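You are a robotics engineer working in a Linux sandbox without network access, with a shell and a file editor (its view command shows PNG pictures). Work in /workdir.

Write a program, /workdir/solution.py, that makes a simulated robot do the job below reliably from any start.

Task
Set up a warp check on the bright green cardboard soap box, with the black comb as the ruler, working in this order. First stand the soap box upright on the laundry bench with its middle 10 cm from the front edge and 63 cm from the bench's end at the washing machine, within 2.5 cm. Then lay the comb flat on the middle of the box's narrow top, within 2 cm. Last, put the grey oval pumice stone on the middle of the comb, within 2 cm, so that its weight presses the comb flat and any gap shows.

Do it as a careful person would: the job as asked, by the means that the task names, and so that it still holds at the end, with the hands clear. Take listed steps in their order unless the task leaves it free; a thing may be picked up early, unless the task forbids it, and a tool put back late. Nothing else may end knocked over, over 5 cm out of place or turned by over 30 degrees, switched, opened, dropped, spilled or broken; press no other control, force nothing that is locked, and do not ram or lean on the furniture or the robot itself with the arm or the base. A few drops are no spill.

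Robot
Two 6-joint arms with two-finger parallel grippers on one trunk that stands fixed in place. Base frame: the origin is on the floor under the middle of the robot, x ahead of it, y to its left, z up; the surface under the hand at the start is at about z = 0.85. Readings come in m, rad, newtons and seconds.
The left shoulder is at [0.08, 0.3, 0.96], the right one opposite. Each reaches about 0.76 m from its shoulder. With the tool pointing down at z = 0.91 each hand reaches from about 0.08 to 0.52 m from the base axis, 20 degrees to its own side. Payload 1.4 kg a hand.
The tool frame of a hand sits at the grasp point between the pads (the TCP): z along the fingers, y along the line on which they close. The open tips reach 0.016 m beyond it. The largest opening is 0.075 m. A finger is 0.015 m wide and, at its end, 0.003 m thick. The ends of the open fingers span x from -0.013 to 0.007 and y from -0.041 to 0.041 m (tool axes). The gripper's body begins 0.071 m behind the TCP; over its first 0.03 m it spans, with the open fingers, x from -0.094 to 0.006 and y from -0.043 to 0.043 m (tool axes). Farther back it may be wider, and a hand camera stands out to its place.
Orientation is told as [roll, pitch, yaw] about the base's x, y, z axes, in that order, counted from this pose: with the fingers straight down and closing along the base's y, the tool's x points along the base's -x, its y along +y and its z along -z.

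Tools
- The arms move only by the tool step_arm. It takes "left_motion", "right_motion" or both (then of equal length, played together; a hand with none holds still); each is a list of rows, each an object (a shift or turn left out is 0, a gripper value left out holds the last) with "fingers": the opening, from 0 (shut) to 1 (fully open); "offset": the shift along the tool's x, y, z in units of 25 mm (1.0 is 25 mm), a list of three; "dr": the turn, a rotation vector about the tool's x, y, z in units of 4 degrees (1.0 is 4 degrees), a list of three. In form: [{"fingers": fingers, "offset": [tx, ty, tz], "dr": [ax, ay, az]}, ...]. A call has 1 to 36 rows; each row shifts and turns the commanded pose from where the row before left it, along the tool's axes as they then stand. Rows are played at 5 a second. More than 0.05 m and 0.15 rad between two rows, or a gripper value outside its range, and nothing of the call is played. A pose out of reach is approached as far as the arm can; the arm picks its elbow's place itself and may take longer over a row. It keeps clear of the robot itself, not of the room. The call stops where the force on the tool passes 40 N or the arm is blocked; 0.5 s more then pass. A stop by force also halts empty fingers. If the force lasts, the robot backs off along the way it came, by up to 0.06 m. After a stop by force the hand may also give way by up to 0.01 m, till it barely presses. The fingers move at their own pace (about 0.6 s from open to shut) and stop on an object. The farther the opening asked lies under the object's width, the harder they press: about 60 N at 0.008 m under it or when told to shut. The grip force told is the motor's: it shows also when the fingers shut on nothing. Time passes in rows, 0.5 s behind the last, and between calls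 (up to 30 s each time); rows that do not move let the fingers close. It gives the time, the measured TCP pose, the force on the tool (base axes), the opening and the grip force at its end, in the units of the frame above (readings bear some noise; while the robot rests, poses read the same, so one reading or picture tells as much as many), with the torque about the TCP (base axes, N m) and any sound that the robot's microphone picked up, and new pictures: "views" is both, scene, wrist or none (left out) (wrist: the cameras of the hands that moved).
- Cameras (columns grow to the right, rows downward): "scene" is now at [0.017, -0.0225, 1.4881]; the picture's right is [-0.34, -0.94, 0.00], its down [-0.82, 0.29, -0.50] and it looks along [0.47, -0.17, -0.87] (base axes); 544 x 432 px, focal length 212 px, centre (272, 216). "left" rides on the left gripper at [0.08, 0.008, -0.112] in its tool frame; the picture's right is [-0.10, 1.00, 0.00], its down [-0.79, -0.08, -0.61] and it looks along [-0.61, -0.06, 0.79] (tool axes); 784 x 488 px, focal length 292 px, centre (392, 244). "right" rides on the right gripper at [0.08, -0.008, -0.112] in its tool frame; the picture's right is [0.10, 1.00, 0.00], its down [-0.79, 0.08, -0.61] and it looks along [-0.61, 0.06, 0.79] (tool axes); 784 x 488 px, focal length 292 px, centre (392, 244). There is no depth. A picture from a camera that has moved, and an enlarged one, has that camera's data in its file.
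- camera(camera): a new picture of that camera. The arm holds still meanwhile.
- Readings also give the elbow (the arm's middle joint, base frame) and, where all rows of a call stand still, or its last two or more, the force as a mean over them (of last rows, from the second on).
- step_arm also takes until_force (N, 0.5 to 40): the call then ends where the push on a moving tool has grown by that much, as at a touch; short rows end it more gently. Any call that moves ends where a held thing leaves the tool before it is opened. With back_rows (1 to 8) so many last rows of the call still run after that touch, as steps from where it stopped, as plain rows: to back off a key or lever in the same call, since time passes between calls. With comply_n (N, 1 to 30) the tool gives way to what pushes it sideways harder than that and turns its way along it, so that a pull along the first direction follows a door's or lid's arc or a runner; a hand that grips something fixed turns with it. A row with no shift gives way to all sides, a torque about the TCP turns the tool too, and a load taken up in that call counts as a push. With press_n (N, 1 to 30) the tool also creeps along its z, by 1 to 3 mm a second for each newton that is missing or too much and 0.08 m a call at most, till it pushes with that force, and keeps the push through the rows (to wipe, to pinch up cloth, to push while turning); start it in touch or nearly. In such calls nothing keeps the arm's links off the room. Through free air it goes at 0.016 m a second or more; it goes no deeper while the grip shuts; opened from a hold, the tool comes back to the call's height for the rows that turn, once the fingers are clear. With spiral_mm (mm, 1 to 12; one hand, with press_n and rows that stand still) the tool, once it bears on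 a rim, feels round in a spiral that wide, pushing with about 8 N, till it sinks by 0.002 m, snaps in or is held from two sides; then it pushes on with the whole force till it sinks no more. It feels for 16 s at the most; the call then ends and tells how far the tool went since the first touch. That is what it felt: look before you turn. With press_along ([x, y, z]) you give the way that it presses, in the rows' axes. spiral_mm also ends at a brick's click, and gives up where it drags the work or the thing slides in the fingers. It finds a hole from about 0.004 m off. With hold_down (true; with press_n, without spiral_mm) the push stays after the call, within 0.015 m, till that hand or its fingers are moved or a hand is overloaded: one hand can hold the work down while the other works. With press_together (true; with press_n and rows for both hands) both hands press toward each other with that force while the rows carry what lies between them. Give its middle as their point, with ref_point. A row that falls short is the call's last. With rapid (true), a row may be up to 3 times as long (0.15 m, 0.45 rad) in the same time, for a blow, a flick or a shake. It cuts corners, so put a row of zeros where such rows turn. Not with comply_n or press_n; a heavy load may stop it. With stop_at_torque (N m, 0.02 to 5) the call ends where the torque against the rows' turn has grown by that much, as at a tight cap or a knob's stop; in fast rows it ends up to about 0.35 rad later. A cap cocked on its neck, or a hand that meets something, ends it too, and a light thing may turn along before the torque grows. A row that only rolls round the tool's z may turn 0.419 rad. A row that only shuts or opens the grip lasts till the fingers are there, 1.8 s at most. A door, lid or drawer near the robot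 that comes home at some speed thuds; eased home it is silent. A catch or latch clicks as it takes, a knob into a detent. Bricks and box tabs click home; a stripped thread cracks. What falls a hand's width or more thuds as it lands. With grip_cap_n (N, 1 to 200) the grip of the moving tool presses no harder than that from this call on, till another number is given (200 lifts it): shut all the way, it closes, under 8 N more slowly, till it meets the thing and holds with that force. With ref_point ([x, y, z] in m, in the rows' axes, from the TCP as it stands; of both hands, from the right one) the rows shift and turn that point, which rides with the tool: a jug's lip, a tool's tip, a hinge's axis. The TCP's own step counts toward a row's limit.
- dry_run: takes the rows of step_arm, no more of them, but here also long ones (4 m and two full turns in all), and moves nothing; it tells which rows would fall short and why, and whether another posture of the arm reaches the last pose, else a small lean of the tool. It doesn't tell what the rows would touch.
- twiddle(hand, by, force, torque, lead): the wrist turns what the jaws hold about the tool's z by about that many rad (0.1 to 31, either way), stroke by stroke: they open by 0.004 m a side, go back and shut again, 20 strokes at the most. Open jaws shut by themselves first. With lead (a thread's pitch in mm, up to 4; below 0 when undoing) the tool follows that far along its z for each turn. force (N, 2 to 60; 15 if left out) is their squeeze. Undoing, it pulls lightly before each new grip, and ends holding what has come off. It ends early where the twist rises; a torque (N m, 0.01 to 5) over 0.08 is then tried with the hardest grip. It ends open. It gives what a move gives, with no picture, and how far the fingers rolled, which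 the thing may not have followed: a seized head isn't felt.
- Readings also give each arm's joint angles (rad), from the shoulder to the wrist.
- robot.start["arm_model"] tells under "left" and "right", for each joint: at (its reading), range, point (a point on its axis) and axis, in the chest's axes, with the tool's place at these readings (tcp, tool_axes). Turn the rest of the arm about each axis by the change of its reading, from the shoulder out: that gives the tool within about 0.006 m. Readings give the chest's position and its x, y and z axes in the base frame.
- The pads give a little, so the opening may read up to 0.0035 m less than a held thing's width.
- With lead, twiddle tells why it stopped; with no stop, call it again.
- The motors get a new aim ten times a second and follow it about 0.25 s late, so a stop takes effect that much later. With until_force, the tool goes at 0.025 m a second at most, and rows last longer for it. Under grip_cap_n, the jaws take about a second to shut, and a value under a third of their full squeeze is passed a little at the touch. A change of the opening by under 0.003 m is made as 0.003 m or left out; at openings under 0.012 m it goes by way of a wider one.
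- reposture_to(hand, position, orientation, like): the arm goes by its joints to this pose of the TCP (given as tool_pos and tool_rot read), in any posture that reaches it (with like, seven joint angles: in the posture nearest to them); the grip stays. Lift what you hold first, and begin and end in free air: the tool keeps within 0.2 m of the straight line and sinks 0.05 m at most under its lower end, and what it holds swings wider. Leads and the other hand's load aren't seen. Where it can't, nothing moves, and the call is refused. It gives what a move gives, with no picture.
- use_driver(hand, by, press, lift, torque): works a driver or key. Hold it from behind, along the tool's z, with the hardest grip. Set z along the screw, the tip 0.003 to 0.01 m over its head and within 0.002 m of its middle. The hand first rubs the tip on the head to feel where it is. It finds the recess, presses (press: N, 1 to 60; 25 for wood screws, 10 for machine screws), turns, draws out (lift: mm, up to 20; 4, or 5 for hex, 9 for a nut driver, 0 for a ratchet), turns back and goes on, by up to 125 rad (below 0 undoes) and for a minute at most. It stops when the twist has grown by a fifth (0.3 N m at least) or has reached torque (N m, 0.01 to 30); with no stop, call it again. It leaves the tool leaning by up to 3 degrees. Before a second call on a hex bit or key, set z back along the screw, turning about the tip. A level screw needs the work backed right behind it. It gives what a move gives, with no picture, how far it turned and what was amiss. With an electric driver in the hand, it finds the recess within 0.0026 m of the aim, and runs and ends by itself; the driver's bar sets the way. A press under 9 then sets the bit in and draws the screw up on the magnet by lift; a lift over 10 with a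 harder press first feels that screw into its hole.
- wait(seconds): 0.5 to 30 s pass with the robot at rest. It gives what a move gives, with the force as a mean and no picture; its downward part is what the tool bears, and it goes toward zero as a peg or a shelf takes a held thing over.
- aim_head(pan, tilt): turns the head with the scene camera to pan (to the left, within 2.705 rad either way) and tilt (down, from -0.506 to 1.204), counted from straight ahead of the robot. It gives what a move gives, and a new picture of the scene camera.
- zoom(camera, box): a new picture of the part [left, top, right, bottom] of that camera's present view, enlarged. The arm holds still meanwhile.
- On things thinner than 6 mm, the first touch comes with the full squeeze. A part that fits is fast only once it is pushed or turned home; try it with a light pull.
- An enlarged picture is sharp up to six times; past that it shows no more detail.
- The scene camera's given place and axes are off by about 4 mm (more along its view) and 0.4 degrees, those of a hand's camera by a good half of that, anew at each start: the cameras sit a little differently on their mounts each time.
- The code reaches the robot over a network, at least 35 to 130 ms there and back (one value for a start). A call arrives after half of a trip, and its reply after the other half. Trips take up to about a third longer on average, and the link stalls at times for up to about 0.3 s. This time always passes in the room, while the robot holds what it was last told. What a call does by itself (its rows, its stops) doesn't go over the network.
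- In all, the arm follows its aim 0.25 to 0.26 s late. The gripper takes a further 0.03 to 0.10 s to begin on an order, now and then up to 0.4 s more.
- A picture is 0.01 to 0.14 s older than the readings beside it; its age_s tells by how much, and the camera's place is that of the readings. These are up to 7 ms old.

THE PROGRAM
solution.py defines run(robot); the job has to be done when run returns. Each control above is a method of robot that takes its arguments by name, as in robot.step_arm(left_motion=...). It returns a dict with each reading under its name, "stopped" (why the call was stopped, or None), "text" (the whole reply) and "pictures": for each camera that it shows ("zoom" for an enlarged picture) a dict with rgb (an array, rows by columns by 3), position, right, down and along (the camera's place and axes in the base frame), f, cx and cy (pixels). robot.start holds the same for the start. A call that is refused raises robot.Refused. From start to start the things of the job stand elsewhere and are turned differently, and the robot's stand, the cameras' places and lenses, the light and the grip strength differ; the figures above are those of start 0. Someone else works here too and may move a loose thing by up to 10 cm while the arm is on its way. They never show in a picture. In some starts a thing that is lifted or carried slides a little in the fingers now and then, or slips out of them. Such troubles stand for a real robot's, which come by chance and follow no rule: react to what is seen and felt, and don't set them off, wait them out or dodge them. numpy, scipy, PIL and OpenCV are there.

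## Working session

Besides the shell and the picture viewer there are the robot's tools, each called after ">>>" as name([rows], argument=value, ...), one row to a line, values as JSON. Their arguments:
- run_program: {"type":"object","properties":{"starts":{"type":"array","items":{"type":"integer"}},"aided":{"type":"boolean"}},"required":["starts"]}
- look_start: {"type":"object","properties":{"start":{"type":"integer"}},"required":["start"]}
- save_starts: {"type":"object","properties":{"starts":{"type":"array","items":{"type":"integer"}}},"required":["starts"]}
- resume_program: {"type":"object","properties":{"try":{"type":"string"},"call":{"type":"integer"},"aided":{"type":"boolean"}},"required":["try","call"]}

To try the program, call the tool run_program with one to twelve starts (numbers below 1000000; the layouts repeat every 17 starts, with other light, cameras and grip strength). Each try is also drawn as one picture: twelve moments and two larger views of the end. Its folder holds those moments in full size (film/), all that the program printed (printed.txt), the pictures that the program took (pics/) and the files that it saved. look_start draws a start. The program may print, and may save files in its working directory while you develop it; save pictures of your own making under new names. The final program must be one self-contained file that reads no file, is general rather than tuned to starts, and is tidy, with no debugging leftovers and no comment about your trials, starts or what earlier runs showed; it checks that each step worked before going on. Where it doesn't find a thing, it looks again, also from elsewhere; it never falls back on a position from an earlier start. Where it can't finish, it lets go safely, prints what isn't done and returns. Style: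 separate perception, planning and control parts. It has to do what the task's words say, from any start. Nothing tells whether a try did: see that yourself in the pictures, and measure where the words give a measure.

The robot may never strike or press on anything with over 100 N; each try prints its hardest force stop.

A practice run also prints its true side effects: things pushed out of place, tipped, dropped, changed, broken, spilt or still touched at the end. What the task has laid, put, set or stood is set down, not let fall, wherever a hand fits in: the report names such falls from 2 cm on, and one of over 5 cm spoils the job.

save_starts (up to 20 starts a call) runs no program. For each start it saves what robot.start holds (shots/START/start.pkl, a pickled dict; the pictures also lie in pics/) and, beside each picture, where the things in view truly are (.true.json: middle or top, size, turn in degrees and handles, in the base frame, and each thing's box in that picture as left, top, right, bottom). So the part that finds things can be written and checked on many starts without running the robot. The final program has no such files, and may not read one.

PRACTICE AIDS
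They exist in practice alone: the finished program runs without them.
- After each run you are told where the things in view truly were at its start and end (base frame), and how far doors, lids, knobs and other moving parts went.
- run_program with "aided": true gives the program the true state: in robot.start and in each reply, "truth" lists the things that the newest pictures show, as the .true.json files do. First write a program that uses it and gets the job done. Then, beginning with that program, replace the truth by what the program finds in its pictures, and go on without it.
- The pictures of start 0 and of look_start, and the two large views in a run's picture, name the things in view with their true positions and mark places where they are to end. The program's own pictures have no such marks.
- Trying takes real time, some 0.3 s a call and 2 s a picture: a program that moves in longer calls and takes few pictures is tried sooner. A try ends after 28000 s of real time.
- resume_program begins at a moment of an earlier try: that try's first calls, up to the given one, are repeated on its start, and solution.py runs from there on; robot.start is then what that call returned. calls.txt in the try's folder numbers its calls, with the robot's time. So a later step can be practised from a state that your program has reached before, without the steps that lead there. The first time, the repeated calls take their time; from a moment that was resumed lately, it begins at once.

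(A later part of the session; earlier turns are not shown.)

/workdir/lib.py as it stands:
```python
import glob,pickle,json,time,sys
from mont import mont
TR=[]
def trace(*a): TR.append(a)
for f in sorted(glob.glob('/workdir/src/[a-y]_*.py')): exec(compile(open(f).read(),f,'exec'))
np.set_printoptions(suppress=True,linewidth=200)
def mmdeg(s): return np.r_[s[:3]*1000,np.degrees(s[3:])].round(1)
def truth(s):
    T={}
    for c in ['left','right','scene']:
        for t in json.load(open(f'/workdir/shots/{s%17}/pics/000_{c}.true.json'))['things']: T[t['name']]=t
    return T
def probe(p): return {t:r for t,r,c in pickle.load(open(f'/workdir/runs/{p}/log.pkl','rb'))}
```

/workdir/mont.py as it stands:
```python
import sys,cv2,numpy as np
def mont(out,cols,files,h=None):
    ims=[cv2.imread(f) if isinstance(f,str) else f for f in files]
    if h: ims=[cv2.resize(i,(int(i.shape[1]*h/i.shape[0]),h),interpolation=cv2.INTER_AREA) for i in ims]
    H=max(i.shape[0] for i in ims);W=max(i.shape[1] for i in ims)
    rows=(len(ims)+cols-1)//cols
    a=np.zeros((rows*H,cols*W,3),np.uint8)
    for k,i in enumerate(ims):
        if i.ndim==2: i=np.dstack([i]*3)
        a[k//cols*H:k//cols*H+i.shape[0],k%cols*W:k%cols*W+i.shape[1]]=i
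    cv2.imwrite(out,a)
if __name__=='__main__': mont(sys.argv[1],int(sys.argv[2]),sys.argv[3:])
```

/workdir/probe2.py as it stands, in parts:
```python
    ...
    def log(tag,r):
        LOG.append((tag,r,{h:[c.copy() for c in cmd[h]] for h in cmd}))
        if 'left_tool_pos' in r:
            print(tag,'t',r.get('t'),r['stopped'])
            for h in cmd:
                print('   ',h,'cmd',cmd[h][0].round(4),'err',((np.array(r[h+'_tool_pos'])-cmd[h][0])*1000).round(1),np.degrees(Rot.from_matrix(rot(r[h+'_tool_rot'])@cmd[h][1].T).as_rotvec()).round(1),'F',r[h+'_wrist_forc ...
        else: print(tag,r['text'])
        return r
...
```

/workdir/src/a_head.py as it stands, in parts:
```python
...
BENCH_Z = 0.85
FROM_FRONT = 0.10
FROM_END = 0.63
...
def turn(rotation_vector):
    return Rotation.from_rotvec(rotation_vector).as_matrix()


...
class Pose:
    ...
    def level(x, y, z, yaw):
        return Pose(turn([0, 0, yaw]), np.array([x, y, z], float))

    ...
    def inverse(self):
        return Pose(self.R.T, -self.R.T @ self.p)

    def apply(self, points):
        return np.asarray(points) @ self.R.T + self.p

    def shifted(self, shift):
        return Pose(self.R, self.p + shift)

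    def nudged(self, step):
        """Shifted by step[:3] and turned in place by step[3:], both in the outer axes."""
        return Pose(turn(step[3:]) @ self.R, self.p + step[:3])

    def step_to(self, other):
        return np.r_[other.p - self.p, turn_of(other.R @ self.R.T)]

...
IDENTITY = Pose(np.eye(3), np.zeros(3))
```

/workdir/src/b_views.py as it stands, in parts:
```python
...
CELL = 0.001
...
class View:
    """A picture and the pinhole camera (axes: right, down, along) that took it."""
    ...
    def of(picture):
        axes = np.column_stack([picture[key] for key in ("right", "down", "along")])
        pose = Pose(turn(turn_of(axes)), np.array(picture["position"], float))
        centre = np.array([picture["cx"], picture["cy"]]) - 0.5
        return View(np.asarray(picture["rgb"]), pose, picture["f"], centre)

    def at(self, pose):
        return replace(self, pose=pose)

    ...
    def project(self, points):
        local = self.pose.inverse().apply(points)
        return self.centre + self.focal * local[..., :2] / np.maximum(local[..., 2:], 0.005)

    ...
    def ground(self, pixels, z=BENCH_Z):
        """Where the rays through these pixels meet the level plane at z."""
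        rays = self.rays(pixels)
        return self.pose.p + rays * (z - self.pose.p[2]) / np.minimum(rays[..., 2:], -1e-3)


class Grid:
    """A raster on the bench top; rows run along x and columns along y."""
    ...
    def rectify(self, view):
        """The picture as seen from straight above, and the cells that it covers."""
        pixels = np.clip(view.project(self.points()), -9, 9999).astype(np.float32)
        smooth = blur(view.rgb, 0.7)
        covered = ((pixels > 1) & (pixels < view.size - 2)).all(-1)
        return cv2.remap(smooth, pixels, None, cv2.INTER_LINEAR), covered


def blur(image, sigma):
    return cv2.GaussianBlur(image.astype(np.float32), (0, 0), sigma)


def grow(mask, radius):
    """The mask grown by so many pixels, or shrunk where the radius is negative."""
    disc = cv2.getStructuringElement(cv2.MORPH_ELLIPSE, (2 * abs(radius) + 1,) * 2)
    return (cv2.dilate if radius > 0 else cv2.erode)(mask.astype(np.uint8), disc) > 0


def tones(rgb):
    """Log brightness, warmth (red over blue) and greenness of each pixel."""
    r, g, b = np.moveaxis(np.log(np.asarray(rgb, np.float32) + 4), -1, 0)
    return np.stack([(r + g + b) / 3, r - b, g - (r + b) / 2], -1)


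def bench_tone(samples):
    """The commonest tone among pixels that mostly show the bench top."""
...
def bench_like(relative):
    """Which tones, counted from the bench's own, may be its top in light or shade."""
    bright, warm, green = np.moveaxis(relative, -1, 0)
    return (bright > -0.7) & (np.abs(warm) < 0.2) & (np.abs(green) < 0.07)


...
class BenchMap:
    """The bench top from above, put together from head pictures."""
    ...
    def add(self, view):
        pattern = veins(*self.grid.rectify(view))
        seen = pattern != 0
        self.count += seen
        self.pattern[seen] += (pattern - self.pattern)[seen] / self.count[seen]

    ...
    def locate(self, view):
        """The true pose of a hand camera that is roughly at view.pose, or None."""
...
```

View /workdir/v/a.png

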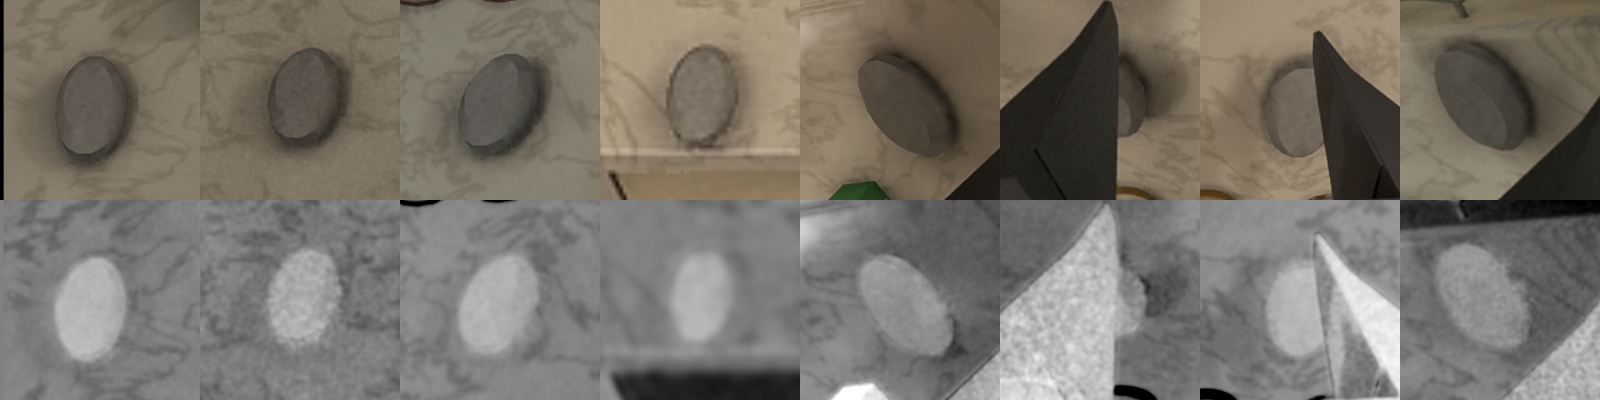

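```bash
cd /workdir && sed -i 's/np.float32) + 4), -1, 0)/np.float32) + 0.5), -1, 0)/' src/b_views.py && cat >> src/a_head.py <<'E'
def block(xs, ys, zs):
    return np.array(list(itertools.product(xs, ys, zs)), float)


@dataclass(frozen=True, eq=False)
class Thing:
    """A convex thing; its x runs along its length and the fingers close along its y."""
    name: str
    size: np.ndarray
    shape: np.ndarray      # corner points, as fractions of the size
    opening: float         # of the fingers as they come down round it
    tip_height: float      # of the fingertips over its underside
    grip_force: float
    tolerance: float

    @property
    def points(self):
        return self.shape * self.size

    def bottom(self, pose):
        return pose.apply(self.points)[:, 2].min()

    def top(self, pose):
        return pose.apply(self.points)[:, 2].max()


CUBOID = block(*[(-0.5, 0.5)] * 3)
BEVELLED_OVAL = np.array([(r * np.cos(a), r * np.sin(a), z)
                          for r, z in ((0.41, -0.5), (0.5, -0.2), (0.5, 0.2), (0.41, 0.5))
                          for a in np.linspace(0, 2 * np.pi, 20, endpoint=False)])

BOX = Thing("soap box", np.array([0.085, 0.034, 0.058]), CUBOID,
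            opening=0.064, tip_height=0.020, grip_force=12, tolerance=0.025)
COMB = Thing("comb", np.array([0.166, 0.034, 0.004]), CUBOID,
             opening=0.050, tip_height=0.0005, grip_force=20, tolerance=0.02)
STONE = Thing("pumice stone", np.array([0.086, 0.052, 0.028]), BEVELLED_OVAL,
              opening=0.075, tip_height=0.004, grip_force=20, tolerance=0.02)
STACK = (BOX, COMB, STONE)

TIP = np.array([0.005, 0.0, 0.016])
FINGER_LEAN = np.radians(22)


def tip_marks(opening):
    """The two fingertips, in the tool's axes, as the hand's camera sees them."""
    return np.array([[0.007, side * (opening / 2 + 0.0018), 0.015] for side in (-1, 1)])


def hand_parts(opening):
    """Corner points of the fingers, the rail and the motor in the tool's axes."""
    profile = ((0.007, 0.016, 0.004), (0.001, 0.015, 0.004), (0.009, -0.039, 0.021),
               (-0.040, -0.031, 0.018), (0.010, -0.071, 0.027), (-0.060, -0.071, 0.027))
    fingers = [np.array([(x, side * (opening / 2 + y), z) for x, z, thickness in profile
                         for y in (0, thickness)]) for side in (-1, 1)]
    return fingers + [block((-0.094, 0.010), (-0.055, 0.055), (-0.101, -0.060)),
                      block((-0.080, -0.010), (-0.035, 0.035), (-0.20, -0.10))]


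HAND_CAMERA = block((0.068, 0.104), (-0.024, 0.024), (-0.138, -0.102))


E
cat > src/c_things.py <<'E'
@dataclass(frozen=True)
class Bench:
    """The top's front corner at the washing machine; x points inward, y along the front."""
    corner: Pose

    @property
    def mark(self):
        return self.corner.apply([FROM_FRONT, FROM_END, 0])

    def depth(self, points):
        """How far points lie behind the front edge."""
        return self.corner.inverse().apply(points)[..., 0]


def sample(image, pixels):
    return cv2.remap(image, pixels.astype(np.float32), None, cv2.INTER_LINEAR,
                     borderMode=cv2.BORDER_REPLICATE)


def tones_along(view, frame, xs, ys):
    """The picture's tones on a raster in the level plane of a frame."""
    points = frame.apply(block(xs, ys, [0]).reshape(len(xs), len(ys), 3))
    return tones(sample(blur(view.rgb, 0.7), view.project(points)))


def find_front_edge(view, y_middle):
    """A frame on the front edge of the top, with its x inward, or None.

    The slab shows as two close lines. The farther one is the edge of its upper face.
    """
    xs, ys = np.arange(0.20, 0.58, CELL), np.arange(-0.24, 0.24, 0.003)
    best = None
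    for yaw in np.radians(np.arange(-12, 12.1, 0.25)):
        frame = Pose.level(0, y_middle, BENCH_Z, yaw)
        tone = tones_along(view, frame, xs, ys) * (1, 2, 2)
        steps = np.array_split(tone[2:] - tone[:-2], 8, axis=1)
        lines = np.median([np.linalg.norm(part.mean(1), axis=1) for part in steps], axis=0)
        if best is None or lines.max() > best[0].max():
            best = lines, frame
    lines, frame = best
    first = lines.argmax()
    apart = np.abs(np.arange(len(lines)) - first) * CELL
    second = np.where((apart > 0.007) & (apart < 0.022), lines, 0).argmax()
    trace("front", lines[first] / np.median(lines), lines[second] / np.median(lines), first, second)  # DEBUG
    if lines[first] < 6 * np.median(lines) or lines[second] < 3 * np.median(lines):
        return None
    return frame @ IDENTITY.shifted([xs[1 + max(first, second)], 0, 0])


def find_bench_end(view, front):
    """Follows the front edge to the right, to where the warm top meets the white machine."""
    xs, ys = np.arange(0.06, 0.30, 0.003), np.arange(-0.25, -1.0, -CELL)
    bright, warm, _ = np.median(tones_along(view, front, xs, ys), axis=0).T
    for k in range(25, len(ys) - 70):
        top, beyond = np.median(warm[k - 25:k - 5]), np.median(warm[k + 35:k + 70])
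        drops = bright[k - 6:k + 7] - bright[k - 2:k + 11]
        if 0.1 < top - beyond < 0.5 and drops.argmax() == 4 and drops[4] > 0.15:
            return Bench(front @ IDENTITY.shifted([0, ys[k], 0]))
    return None


# ======================================================================================
# Perception: the things and the fingers
# ======================================================================================


def outline(view, points):
    """The convex outline of points in a picture, with the outward normal of each side."""
    pixels = view.project(points)
    order = cv2.convexHull(pixels.astype(np.float32), returnPoints=False).ravel()
    corners = pixels[order]
    sides = np.roll(corners, -1, 0) - corners
    return corners, sides[:, ::-1] * (1, -1) / np.linalg.norm(sides, axis=1)[:, None]


def silhouette(view, *bodies):
    mask = np.zeros(view.rgb.shape[:2], np.uint8)
    for points in bodies:
        corners = np.clip(outline(view, points)[0], -8000, 8000)
        cv2.fillConvexPoly(mask, np.round(corners * 4).astype(np.int32), 1, shift=2)
    return mask > 0


def ramp(values, zero, one):
    return np.clip((values - zero) / (one - zero), 0, 1).astype(np.float32)


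def bench_colour(view):
    """The colour of the bench top in a picture that shows the work area."""
    pixels = np.stack(np.meshgrid(*(np.arange(0, n, 4) for n in view.size)), -1)
    x, y, _ = np.moveaxis(view.ground(pixels), -1, 0)
    on_bench = (x > 0.33) & (x < 0.75) & (np.abs(y) < 0.55)
    tone = tones(blur(view.rgb, 1.5)[::4, ::4])
    bright, warm, green = bench_tone(tone[on_bench] if on_bench.sum() > 200
                                     else tone.reshape(-1, 3))
    return np.exp(bright + np.array([1, 0, -1]) * warm / 2 + np.array([-1, 2, -1]) * green / 3)


def likeness(thing, view, near):
    """For each pixel, from 0 to 1, how much it looks like the thing at about that place."""
    per_mm = view.focal * 0.001 / max(view.pose.inverse().apply(near)[2], 0.05)
    balanced = (view.rgb + 0.5) / bench_colour(view)

    def filled(image, millimetres):
        width = 2 * round(millimetres * per_mm / 2) + 1
        disc = cv2.getStructuringElement(cv2.MORPH_ELLIPSE, (max(width, 3),) * 2)
        return cv2.morphologyEx(image, cv2.MORPH_CLOSE, disc)

    r, g, b = np.moveaxis(blur(balanced, 0.8), -1, 0)
    green = ramp((g - np.maximum(r, b)) / (g + 0.1), 0.03, 0.33)
    dark = ramp(np.maximum(g, r), 0.6, 0.28)
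    if thing is BOX:
        return filled(green, 7)
    if thing is COMB:
        return filled(dark * (1 - green), 4)
    red, _, blue = np.moveaxis(blur(balanced, max(1.0, 0.8 * per_mm)), -1, 0)
    warm = np.log(red / blue)
    plain = (g > 0.6) & (np.abs(warm) < 0.15) & (green < 0.2)
    small = [cv2.resize(np.float32(image), None, fx=1 / 8, fy=1 / 8, interpolation=cv2.INTER_AREA)
             for image in (warm * plain, plain)]
    total, count = (blur(image, 5 * per_mm) for image in small)
    warm -= cv2.resize(total / (count + 0.01), tuple(view.size))
    return (ramp(warm, -0.005, -0.06) * ramp(warm, -0.35, -0.22) * (1 - green)
            * ramp(g, 0.2, 0.3) * ramp(g, 1.15, 1.0))


def edge_points(view, image, hidden, points, reach):
    """Looks across a body's outline, reach metres each way, for the step out of its likeness.

    Gives the steps' pixels and the number of places on the outline that were in sight.
    """
    corners, normals = outline(view, points)
    scale = view.focal / max(view.pose.inverse().apply(points.mean(0))[2], 0.05)
    closed = np.vstack([corners, corners[:1]])
    lengths = np.r_[0, np.linalg.norm(np.diff(closed, axis=0), axis=1).cumsum()]
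    stations = (np.arange(120) + 0.5) * lengths[-1] / 120
    places = np.column_stack([np.interp(stations, lengths, axis) for axis in closed.T])
    normals = normals[np.searchsorted(lengths, stations) - 1]

    span, band = max(3, round(reach * scale)), max(2, round(0.003 * scale))
    offsets = np.arange(-span - band, span + band + 1)
    pixels = places[:, None] + offsets[:, None] * normals[:, None]
    blind = (sample(np.float32(hidden), pixels) > 0) | ((pixels < 0) | (pixels > view.size)).any(-1)
    blind = ndimage.maximum_filter1d(blind, 2 * band + 1)[:, band:-band]
    side = np.arange(1.0, band + 1) / np.arange(1, band + 1).sum()
    steps = ndimage.correlate1d(sample(image, pixels), np.r_[side, 0, -side[::-1]])
    offsets, rows = offsets[band:-band], np.arange(len(places))
    scores = np.where(blind, 0, steps[:, band:-band])
    best = (scores * (1 - 0.3 * (offsets / span) ** 2)).argmax(1)
    before, peak, after = (steps[rows, best + band + k] for k in (-1, 0, 1))
    fine = np.clip((after - before) / np.maximum(2 * (2 * peak - before - after), 1e-6), -1, 1)
    in_sight = ~blind[:, span]
    found = in_sight & (scores[rows, best] > 0.3)
    return (places + (offsets[best] + fine)[:, None] * normals)[found], int(in_sight.sum())


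def outside_by(view, points, pixels):
    """How many pixels each of these lies outside a body's outline."""
    corners, normals = outline(view, points)
    return (pixels @ normals.T - (corners * normals).sum(1)).max(1)


RESTING = np.array([0.02, 0.02, 0, 0, 0, 0.4])
HELD = np.array([0.01, 0.001, 0.01, 0.03, 0.25, 0.05])


def fit_outline(thing, view, guess, spread, covers=(), reach=0.012):
    """The thing's pose near a guess from its outline, or None if the picture doesn't show it.

    spread tells how far each of the six parts of the pose may be off; covers are the corner
    points of the bodies that may hide the thing.
    """
    image = likeness(thing, view, guess.p)
    hidden = grow(silhouette(view, *covers), 3)
    pixel = max(1.0, view.focal * 0.001 / max(view.pose.inverse().apply(guess.p)[2], 0.05))
    free = np.diag(spread)[:, spread > 0]
    amounts = np.zeros(free.shape[1])

    def body(values):
        return guess.nudged(free @ values).apply(thing.points)

    def misfit(values, edges, slack):
        return np.r_[outside_by(view, body(values), edges) / slack, values]

    for search, loss in ((reach, "soft_l1"), (reach * 0.6, "soft_l1"),
                         (0.004, "cauchy"), (0.003, "cauchy")):
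        edges, in_sight = edge_points(view, image, hidden, body(amounts), search)
        if len(edges) < 10:
            trace("fit", thing, view, guess, None, edges, hidden, image, 0, in_sight, 0)  # DEBUG
            return None
        amounts = least_squares(misfit, amounts, loss=loss, args=(edges, pixel), max_nfev=25).x
    agreeing = (np.abs(outside_by(view, body(amounts), edges)) < 2 * pixel).sum()
    inside = silhouette(view, body(amounts)) & ~hidden
    filled = image[inside].sum() / max(inside.sum(), 1)
    pose = guess.nudged(free @ amounts)
    trace("fit", thing, view, guess, pose, edges, hidden, image, agreeing, in_sight, filled)  # DEBUG
    return pose if agreeing >= max(10, 0.5 * in_sight) and filled > 0.55 else None


def attitudes(thing):
    """The ways in which the thing can lie on the bench, the proper one first."""
    tipped = ([np.pi / 2, 0, 0], [0, np.pi / 2, 0]) if thing is BOX else ()
    return [np.eye(3)] + [turn(vector) for vector in tipped]


def search_bench(thing, view, bench, covers=()):
    """Rough poses of whatever on the bench has the thing's colour and shape, best first."""
    hidden = silhouette(view, *covers)
    mask = (likeness(thing, view, bench.mark) > 0.45) & ~hidden
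    labels, count = ndimage.label(grow(grow(mask, -2), 2))
    found = []
    for label in range(1, count + 1):
        blob = labels == label
        middle = np.array(ndimage.center_of_mass(blob))[::-1]
        if blob.sum() < 80 or not -0.02 < bench.depth(view.ground(middle)) < 0.45:
            continue
        trials = []
        for attitude, yaw in itertools.product(attitudes(thing), np.radians(range(-90, 90, 10))):
            height = -thing.bottom(Pose(attitude, np.zeros(3)))
            pose = Pose(turn([0, 0, yaw]) @ attitude, view.ground(middle, BENCH_Z + height))
            model = silhouette(view, pose.apply(thing.points)) & ~hidden
            trials.append(((model & blob).sum() / (model | blob).sum(), pose))
        trials.sort(key=lambda trial: -trial[0])
        found += [trial for trial in trials[:3] if trial[0] > 0.45]
    trace("search", thing.name, [round(f[0], 2) for f in found])  # DEBUG
    return [pose for _, pose in sorted(found, key=lambda trial: -trial[0])]


def find_clutter(view, bench, known):
    """Blocks (pose, size) round all else that lies on the front part of the bench."""
    grid = Grid(0.2, 0.85, -0.6, 0.55)
    rgb, covered = grid.rectify(view)
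    depth = bench.depth(grid.points())
    explained = sample(np.float32(grow(silhouette(view, *known), 5)), view.project(grid.points()))
    other = ~bench_like(tones(blur(rgb, 1.5)) - tones(bench_colour(view)))
    other &= covered & (depth > 0.01) & (depth < 0.42) & (explained == 0)
    contours, _ = cv2.findContours(np.uint8(other), cv2.RETR_EXTERNAL, cv2.CHAIN_APPROX_SIMPLE)
    blocks = []
    for contour in contours:
        if cv2.contourArea(contour) > 150:
            middle, sides, angle = cv2.minAreaRect(contour[:, 0, ::-1].copy())
            size = np.r_[sides, min(35, *sides)] * CELL
            x, y, z = grid.points(middle)
            blocks.append((Pose.level(x, y, z + size[2] / 2, np.radians(angle)), size))
    return blocks


def find_tip(view, guess):
    """The pixel of a fingertip near a guess, or None if it doesn't stand out cleanly."""
    half, fine = 24, 4
    u, v = np.round(guess).astype(int) - half
    grey = view.rgb[v:v + 2 * half + 12, u:u + 2 * half].mean(-1)
    grey = cv2.resize(blur(grey, 0.6), None, fx=fine, fy=fine, interpolation=cv2.INTER_CUBIC)
    finger, behind = np.percentile(grey, (8, 70))
    labels, _ = ndimage.label(grey < (finger + behind) / 2)
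    if behind < 1.8 * finger or not labels[-1].any():
        return None
    blob = labels == np.bincount(labels[-1])[1:].argmax() + 1
    widths = blob.sum(1) / fine
    top = np.argmax(widths >= 2.5)
    if not 2 * fine < top < len(widths) - 13 * fine:
        return None
    if not (7.5 < widths[top + 4 * fine] < 11.2 and 15 < widths[top + 12 * fine] < 20):
        return None
    column = np.flatnonzero(blob[top + 2 * fine]).mean()
    return np.array([u, v]) + (np.array([column, top]) + 0.5) / fine - 0.5


def camera_shift(view, opening):
    """How far a hand's camera sits from its stated place (view in tool axes), or None."""
    marks = tip_marks(opening)
    tips = [find_tip(view, pixel) for pixel in view.project(marks)]
    if any(tip is None for tip in tips):
        return None
    rays = view.rays(tips)
    depths = np.linalg.lstsq(np.c_[-rays[0], rays[1]], marks[1] - marks[0], rcond=None)[0]
    shifts = marks - view.pose.p - rays * depths[:, None]
    return shifts.mean(0) if np.linalg.norm(shifts[0] - shifts[1]) < 0.001 else None


E
cat > dbgdraw.py <<'E'
def draw_fit(a,size=260):
    _,thing,view,guess,pose,edges,hidden,image,ag,n,filled=a
    c=outline(view,(pose or guess).apply(thing.points))[0]
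    c=np.clip(c,0,view.size);mid=(c.min(0)+c.max(0))/2;r=max((c.max(0)-c.min(0)).max()*.65,20);k=size/2/r
    M=np.float32([[k,0,size/2-mid[0]*k],[0,k,size/2-mid[1]*k]])
    im=np.clip(view.rgb[...,::-1]*1.4,0,255).astype(np.uint8);im[hidden,0]=np.clip(im[hidden,0].astype(int)+50,0,255)
    o=cv2.warpAffine(im,M,(size,size));l=cv2.warpAffine((image*255).astype(np.uint8),M,(size,size))
    T=lambda p:np.round((p*k+M[:,2])*8).astype(np.int32)
    cv2.polylines(o,[T(outline(view,guess.apply(thing.points))[0])],True,(255,255,0),1,cv2.LINE_AA,3)
    if pose: cv2.polylines(o,[T(outline(view,pose.apply(thing.points))[0])],True,(0,255,255),1,cv2.LINE_AA,3)
    for e in edges: cv2.circle(o,tuple(T(e).tolist()),8,(0,0,255),-1,8,3)
    cv2.putText(o,f'{thing.name[:6]} {ag}/{n} {filled:.2f}',(2,12),0,.45,(255,255,255))
    return o,l
E
echo "exec(open('/workdir/dbgdraw.py').read())" >> lib.py
cat > t4.py <<'E'
from lib import *
ims=[]
for s in (0,4,7,12):
    L=probe(f'004_start{s}');M=Pose(*pickle.load(open(f'v/M{s}.pkl','rb')));T=truth(s)
    def Z(k):
        v=View.of(list(L[k]['pictures'].values())[0]);return v.at(v.pose@M)
    TR.clear();t=time.time();f=find_front_edge(Z('Dm'),-.05);b=find_bench_end(Z('Aend'),f)
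    print(s,'mark err',((b.mark-np.array(T['laundry bench']['top'])+[.27,.145,0])*1000).round(1),np.degrees(f.yaw),np.round(TR[0][1:],1),round(time.time()-t,1))
    bm=BenchMap(Grid(.2,.85,-.8,.65))
    for k in['Dr','Dm','Dl','Aend','Amid','Bmid','Cmid']: bm.add(Z(k))
    known=[]
    for th in STACK:
        TR.clear();t=time.time();c=search_bench(th,Z('D'),b);sc=TR[0][2]
        y=c[0].p[1];v=Z('Dr' if y<-.23 else 'Dm' if y<.15 else 'Dl')
        p=fit_outline(th,v,c[0],RESTING);tp=Pose(np.eye(3),np.array(T[th.name]['centre']));known.append(p.apply(th.points))
        print('  ',th.name,sc,mmdeg(tp.step_to(c[0]))[[0,1,5]],mmdeg(tp.step_to(p))[[0,1,5]],np.round(TR[-1][-3:],2),round(time.time()-t,1))
        if s==4:ims.append(draw_fit(TR[-1])[0])
        if s==0:
            k,h={BOX:('over4','right'),COMB:('over','right'),STONE:('over','left')}[th]
            v=View.of(probe('002_start0')[k]['pictures'][h]);v=v.at(bm.locate(v));p=fit_outline(th,v,p,RESTING)
            print('      wrist',mmdeg(tp.step_to(p))[[0,1,5]],np.round(TR[-1][-3:],2));ims.append(draw_fit(TR[-1])[0])
    print('   clutter',[(np.r_[p.p[:2],z[:2]]*100).round().astype(int).tolist() for p,z in find_clutter(Z('D'),b,known) if b.depth(p.p)<.31])
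mont('v/a.png',6,ims)
E
python3 t4.py
```

```text
Traceback (most recent call last):
  File "/workdir/t4.py", line 7, in <module>
    TR.clear();t=time.time();f=find_front_edge(Z('Dm'),-.05);b=find_bench_end(Z('Aend'),f)
                                                               ~~~~~~~~~~~~~~^^^^^^^^^^^^^
  File "/workdir/src/c_things.py", line 53, in find_bench_end
    bright, warm, _ = np.median(tones_along(view, front, xs, ys), axis=0).T
                                ~~~~~~~~~~~^^^^^^^^^^^^^^^^^^^^^
  File "/workdir/src/c_things.py", line 22, in tones_along
    points = frame.apply(block(xs, ys, [0]).reshape(len(xs), len(ys), 3))
             ^^^^^^^^^^^
AttributeError: 'NoneType' object has no attribute 'apply'
```

View /workdir/v/a.png

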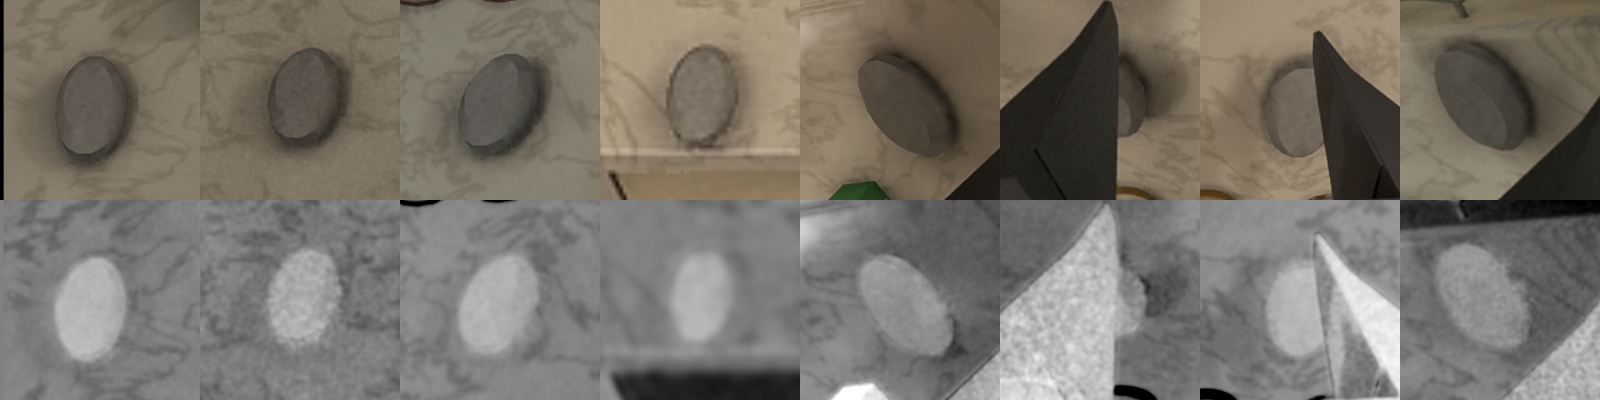

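```bash
cd /workdir && cat > t5.py <<'E'
from lib import *
for s in (0,4,7,12):
    L=probe(f'004_start{s}');M=Pose(*pickle.load(open(f'v/M{s}.pkl','rb')));T=truth(s)
    v=View.of(L['Dm']['pictures']['zoom']);v=v.at(v.pose@M)
    TR.clear();find_front_edge(v,-.05);X=T['laundry bench']['top'][0]-.37
    print(s,X,np.round(TR[0][1:],1))
    t=np.median(tones_along(v,Pose.level(X,-.05,.85,0),np.arange(-.024,.0101,.002),np.arange(-.2,.2,.003)),1)
    print(((t-t[-1]).T[:2]*100).round().astype(int))
E
python3 t5.py
```

```text
0 0.35 [ 24.6   2.2  81.  101. ]
[[-33 -32 -32 -31 -31 -32 -32 -32 -33 -33 -31 -30 -20  -5   0   0   0   0]
 [ 14  14  14  14  14  14  12   5   2   2   2   3   2   0  -1   0   0   0]]
4 0.35 [19.1  2.9 73.  93. ]
[[-33 -32 -33 -33 -35 -33 -32 -32 -32 -30 -24  -7   2   0  -2  -1  -1   0]
 [ 14  14  14  14  13   6   2   2   2   2   2   0  -1   0   1   0   0   0]]
7 0.30000000000000004 [34.9 22.5 88.  98. ]
[[-51 -50 -50 -49 -50 -50 -51 -35 -31 -27 -22 -18  -3   4   2  -1   0   0]
 [ 15  15  15  15  15  15  14   4   2   2   2   2   0  -1  -1   0   0   0]]
12 0.4 [ 29.8   2.  108.   90. ]
[[-31 -34 -36 -38 -29 -28 -28 -26 -23 -21 -12   1   4   1   0   0   0   0]
 [ 15  15  15  13   5   3   2   3   2   3   2  -1  -1  -1   0   0   0   0]]
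```

```bash
cd /workdir && python3 - <<'E'
s=open('src/c_things.py').read()
a=s.index('def find_front_edge');b=s.index('def find_bench_end')
s=s[:a]+'''def find_front_edge(view, y_middle):
    """A frame on the innermost long straight line of the bench's front (x inward), or None."""
    xs, ys = np.arange(0.20, 0.55, CELL), np.arange(-0.2, 0.2, 0.003)
    best = None
    for yaw in np.radians(np.arange(-12, 12.1, 0.2)):
        frame = Pose.level(0, y_middle, BENCH_Z, yaw)
        tone = tones_along(view, frame, xs, ys)
        steps = np.array_split(tone[4:] - tone[:-4], 9, axis=1)
        lines = np.linalg.norm(np.median([part.mean(1) for part in steps], axis=0), axis=1)
        if best is None or (lines ** 2).sum() > (best[0] ** 2).sum():
            best = lines, frame
    lines, frame = best
    trace("front", lines.max(), np.median(lines))  # DEBUG
    if lines.max() < 0.07:
        return None
    last = np.flatnonzero(lines > max(0.06, 0.25 * lines.max()))[-1]
    first = max(last - 6, 0)
    return frame @ IDENTITY.shifted([xs[2 + first + lines[first:last + 1].argmax()], 0, 0])


'''+s[b:]
open('src/c_things.py','w').write(s)
E
cat > t5.py <<'E'
from lib import *
for s in range(17):
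    v=View.of(pickle.load(open(f'shots/{s}/start.pkl','rb'))['pictures']['scene']);TR.clear();f=find_front_edge(v,-.0)
    print(s,round((f.p[0]-truth(s)['laundry bench']['top'][0]+.37)*1000),np.degrees(f.yaw).round(1),np.round(TR[0][1:],3),end=' | ')
E
python3 t5.py; echo; python3 t4.py
```

```text
0 -3 -0.0 [0.138 0.005] | 1 -3 0.2 [0.137 0.005] | 2 -2 0.2 [0.231 0.007] | 3 4 0.2 [0.167 0.006] | 4 6 -0.4 [0.132 0.006] | 5 -2 -0.4 [0.142 0.008] | 6 4 -0.0 [0.171 0.006] | 7 -5 -0.0 [0.21  0.007] | 8 1 0.2 [0.173 0.007] | 9 -3 -0.4 [0.163 0.006] | 10 0 0.4 [0.196 0.007] | 11 -2 -0.6 [0.146 0.005] | 12 5 0.4 [0.171 0.007] | 13 -5 -0.2 [0.174 0.006] | 14 -5 0.2 [0.101 0.005] | 15 0 -0.0 [0.159 0.007] | 16 -3 -0.0 [0.128 0.006] | 
0 mark err [1. 5. 0.] -4.263256414560602e-14 [0.3 0. ] 1.6
   soap box [np.float64(0.49), np.float64(0.48), np.float64(0.45)] [-25.    0.8   0. ] [-32.8  -0.2   0.5] [ 65.   120.     0.66] 0.0
      wrist [ 2.  -0.  -0.1] [116.  120.    0.9]
   comb [np.float64(0.67), np.float64(0.59), np.float64(0.58)] [-2.3  1.6  0. ] [2.4 0.9 0. ] [112.   120.     0.91] 0.0
      wrist [ 2.7  0.8 -0. ] [113.   120.     0.93]Traceback (most recent call last):
  File "/workdir/t4.py", line 15, in <module>
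    p=fit_outline(th,v,c[0],RESTING);tp=Pose(np.eye(3),np.array(T[th.name]['centre']));known.append(p.apply(th.points))
                                                                                                    ^^^^^^^
AttributeError: 'NoneType' object has no attribute 'apply'
```

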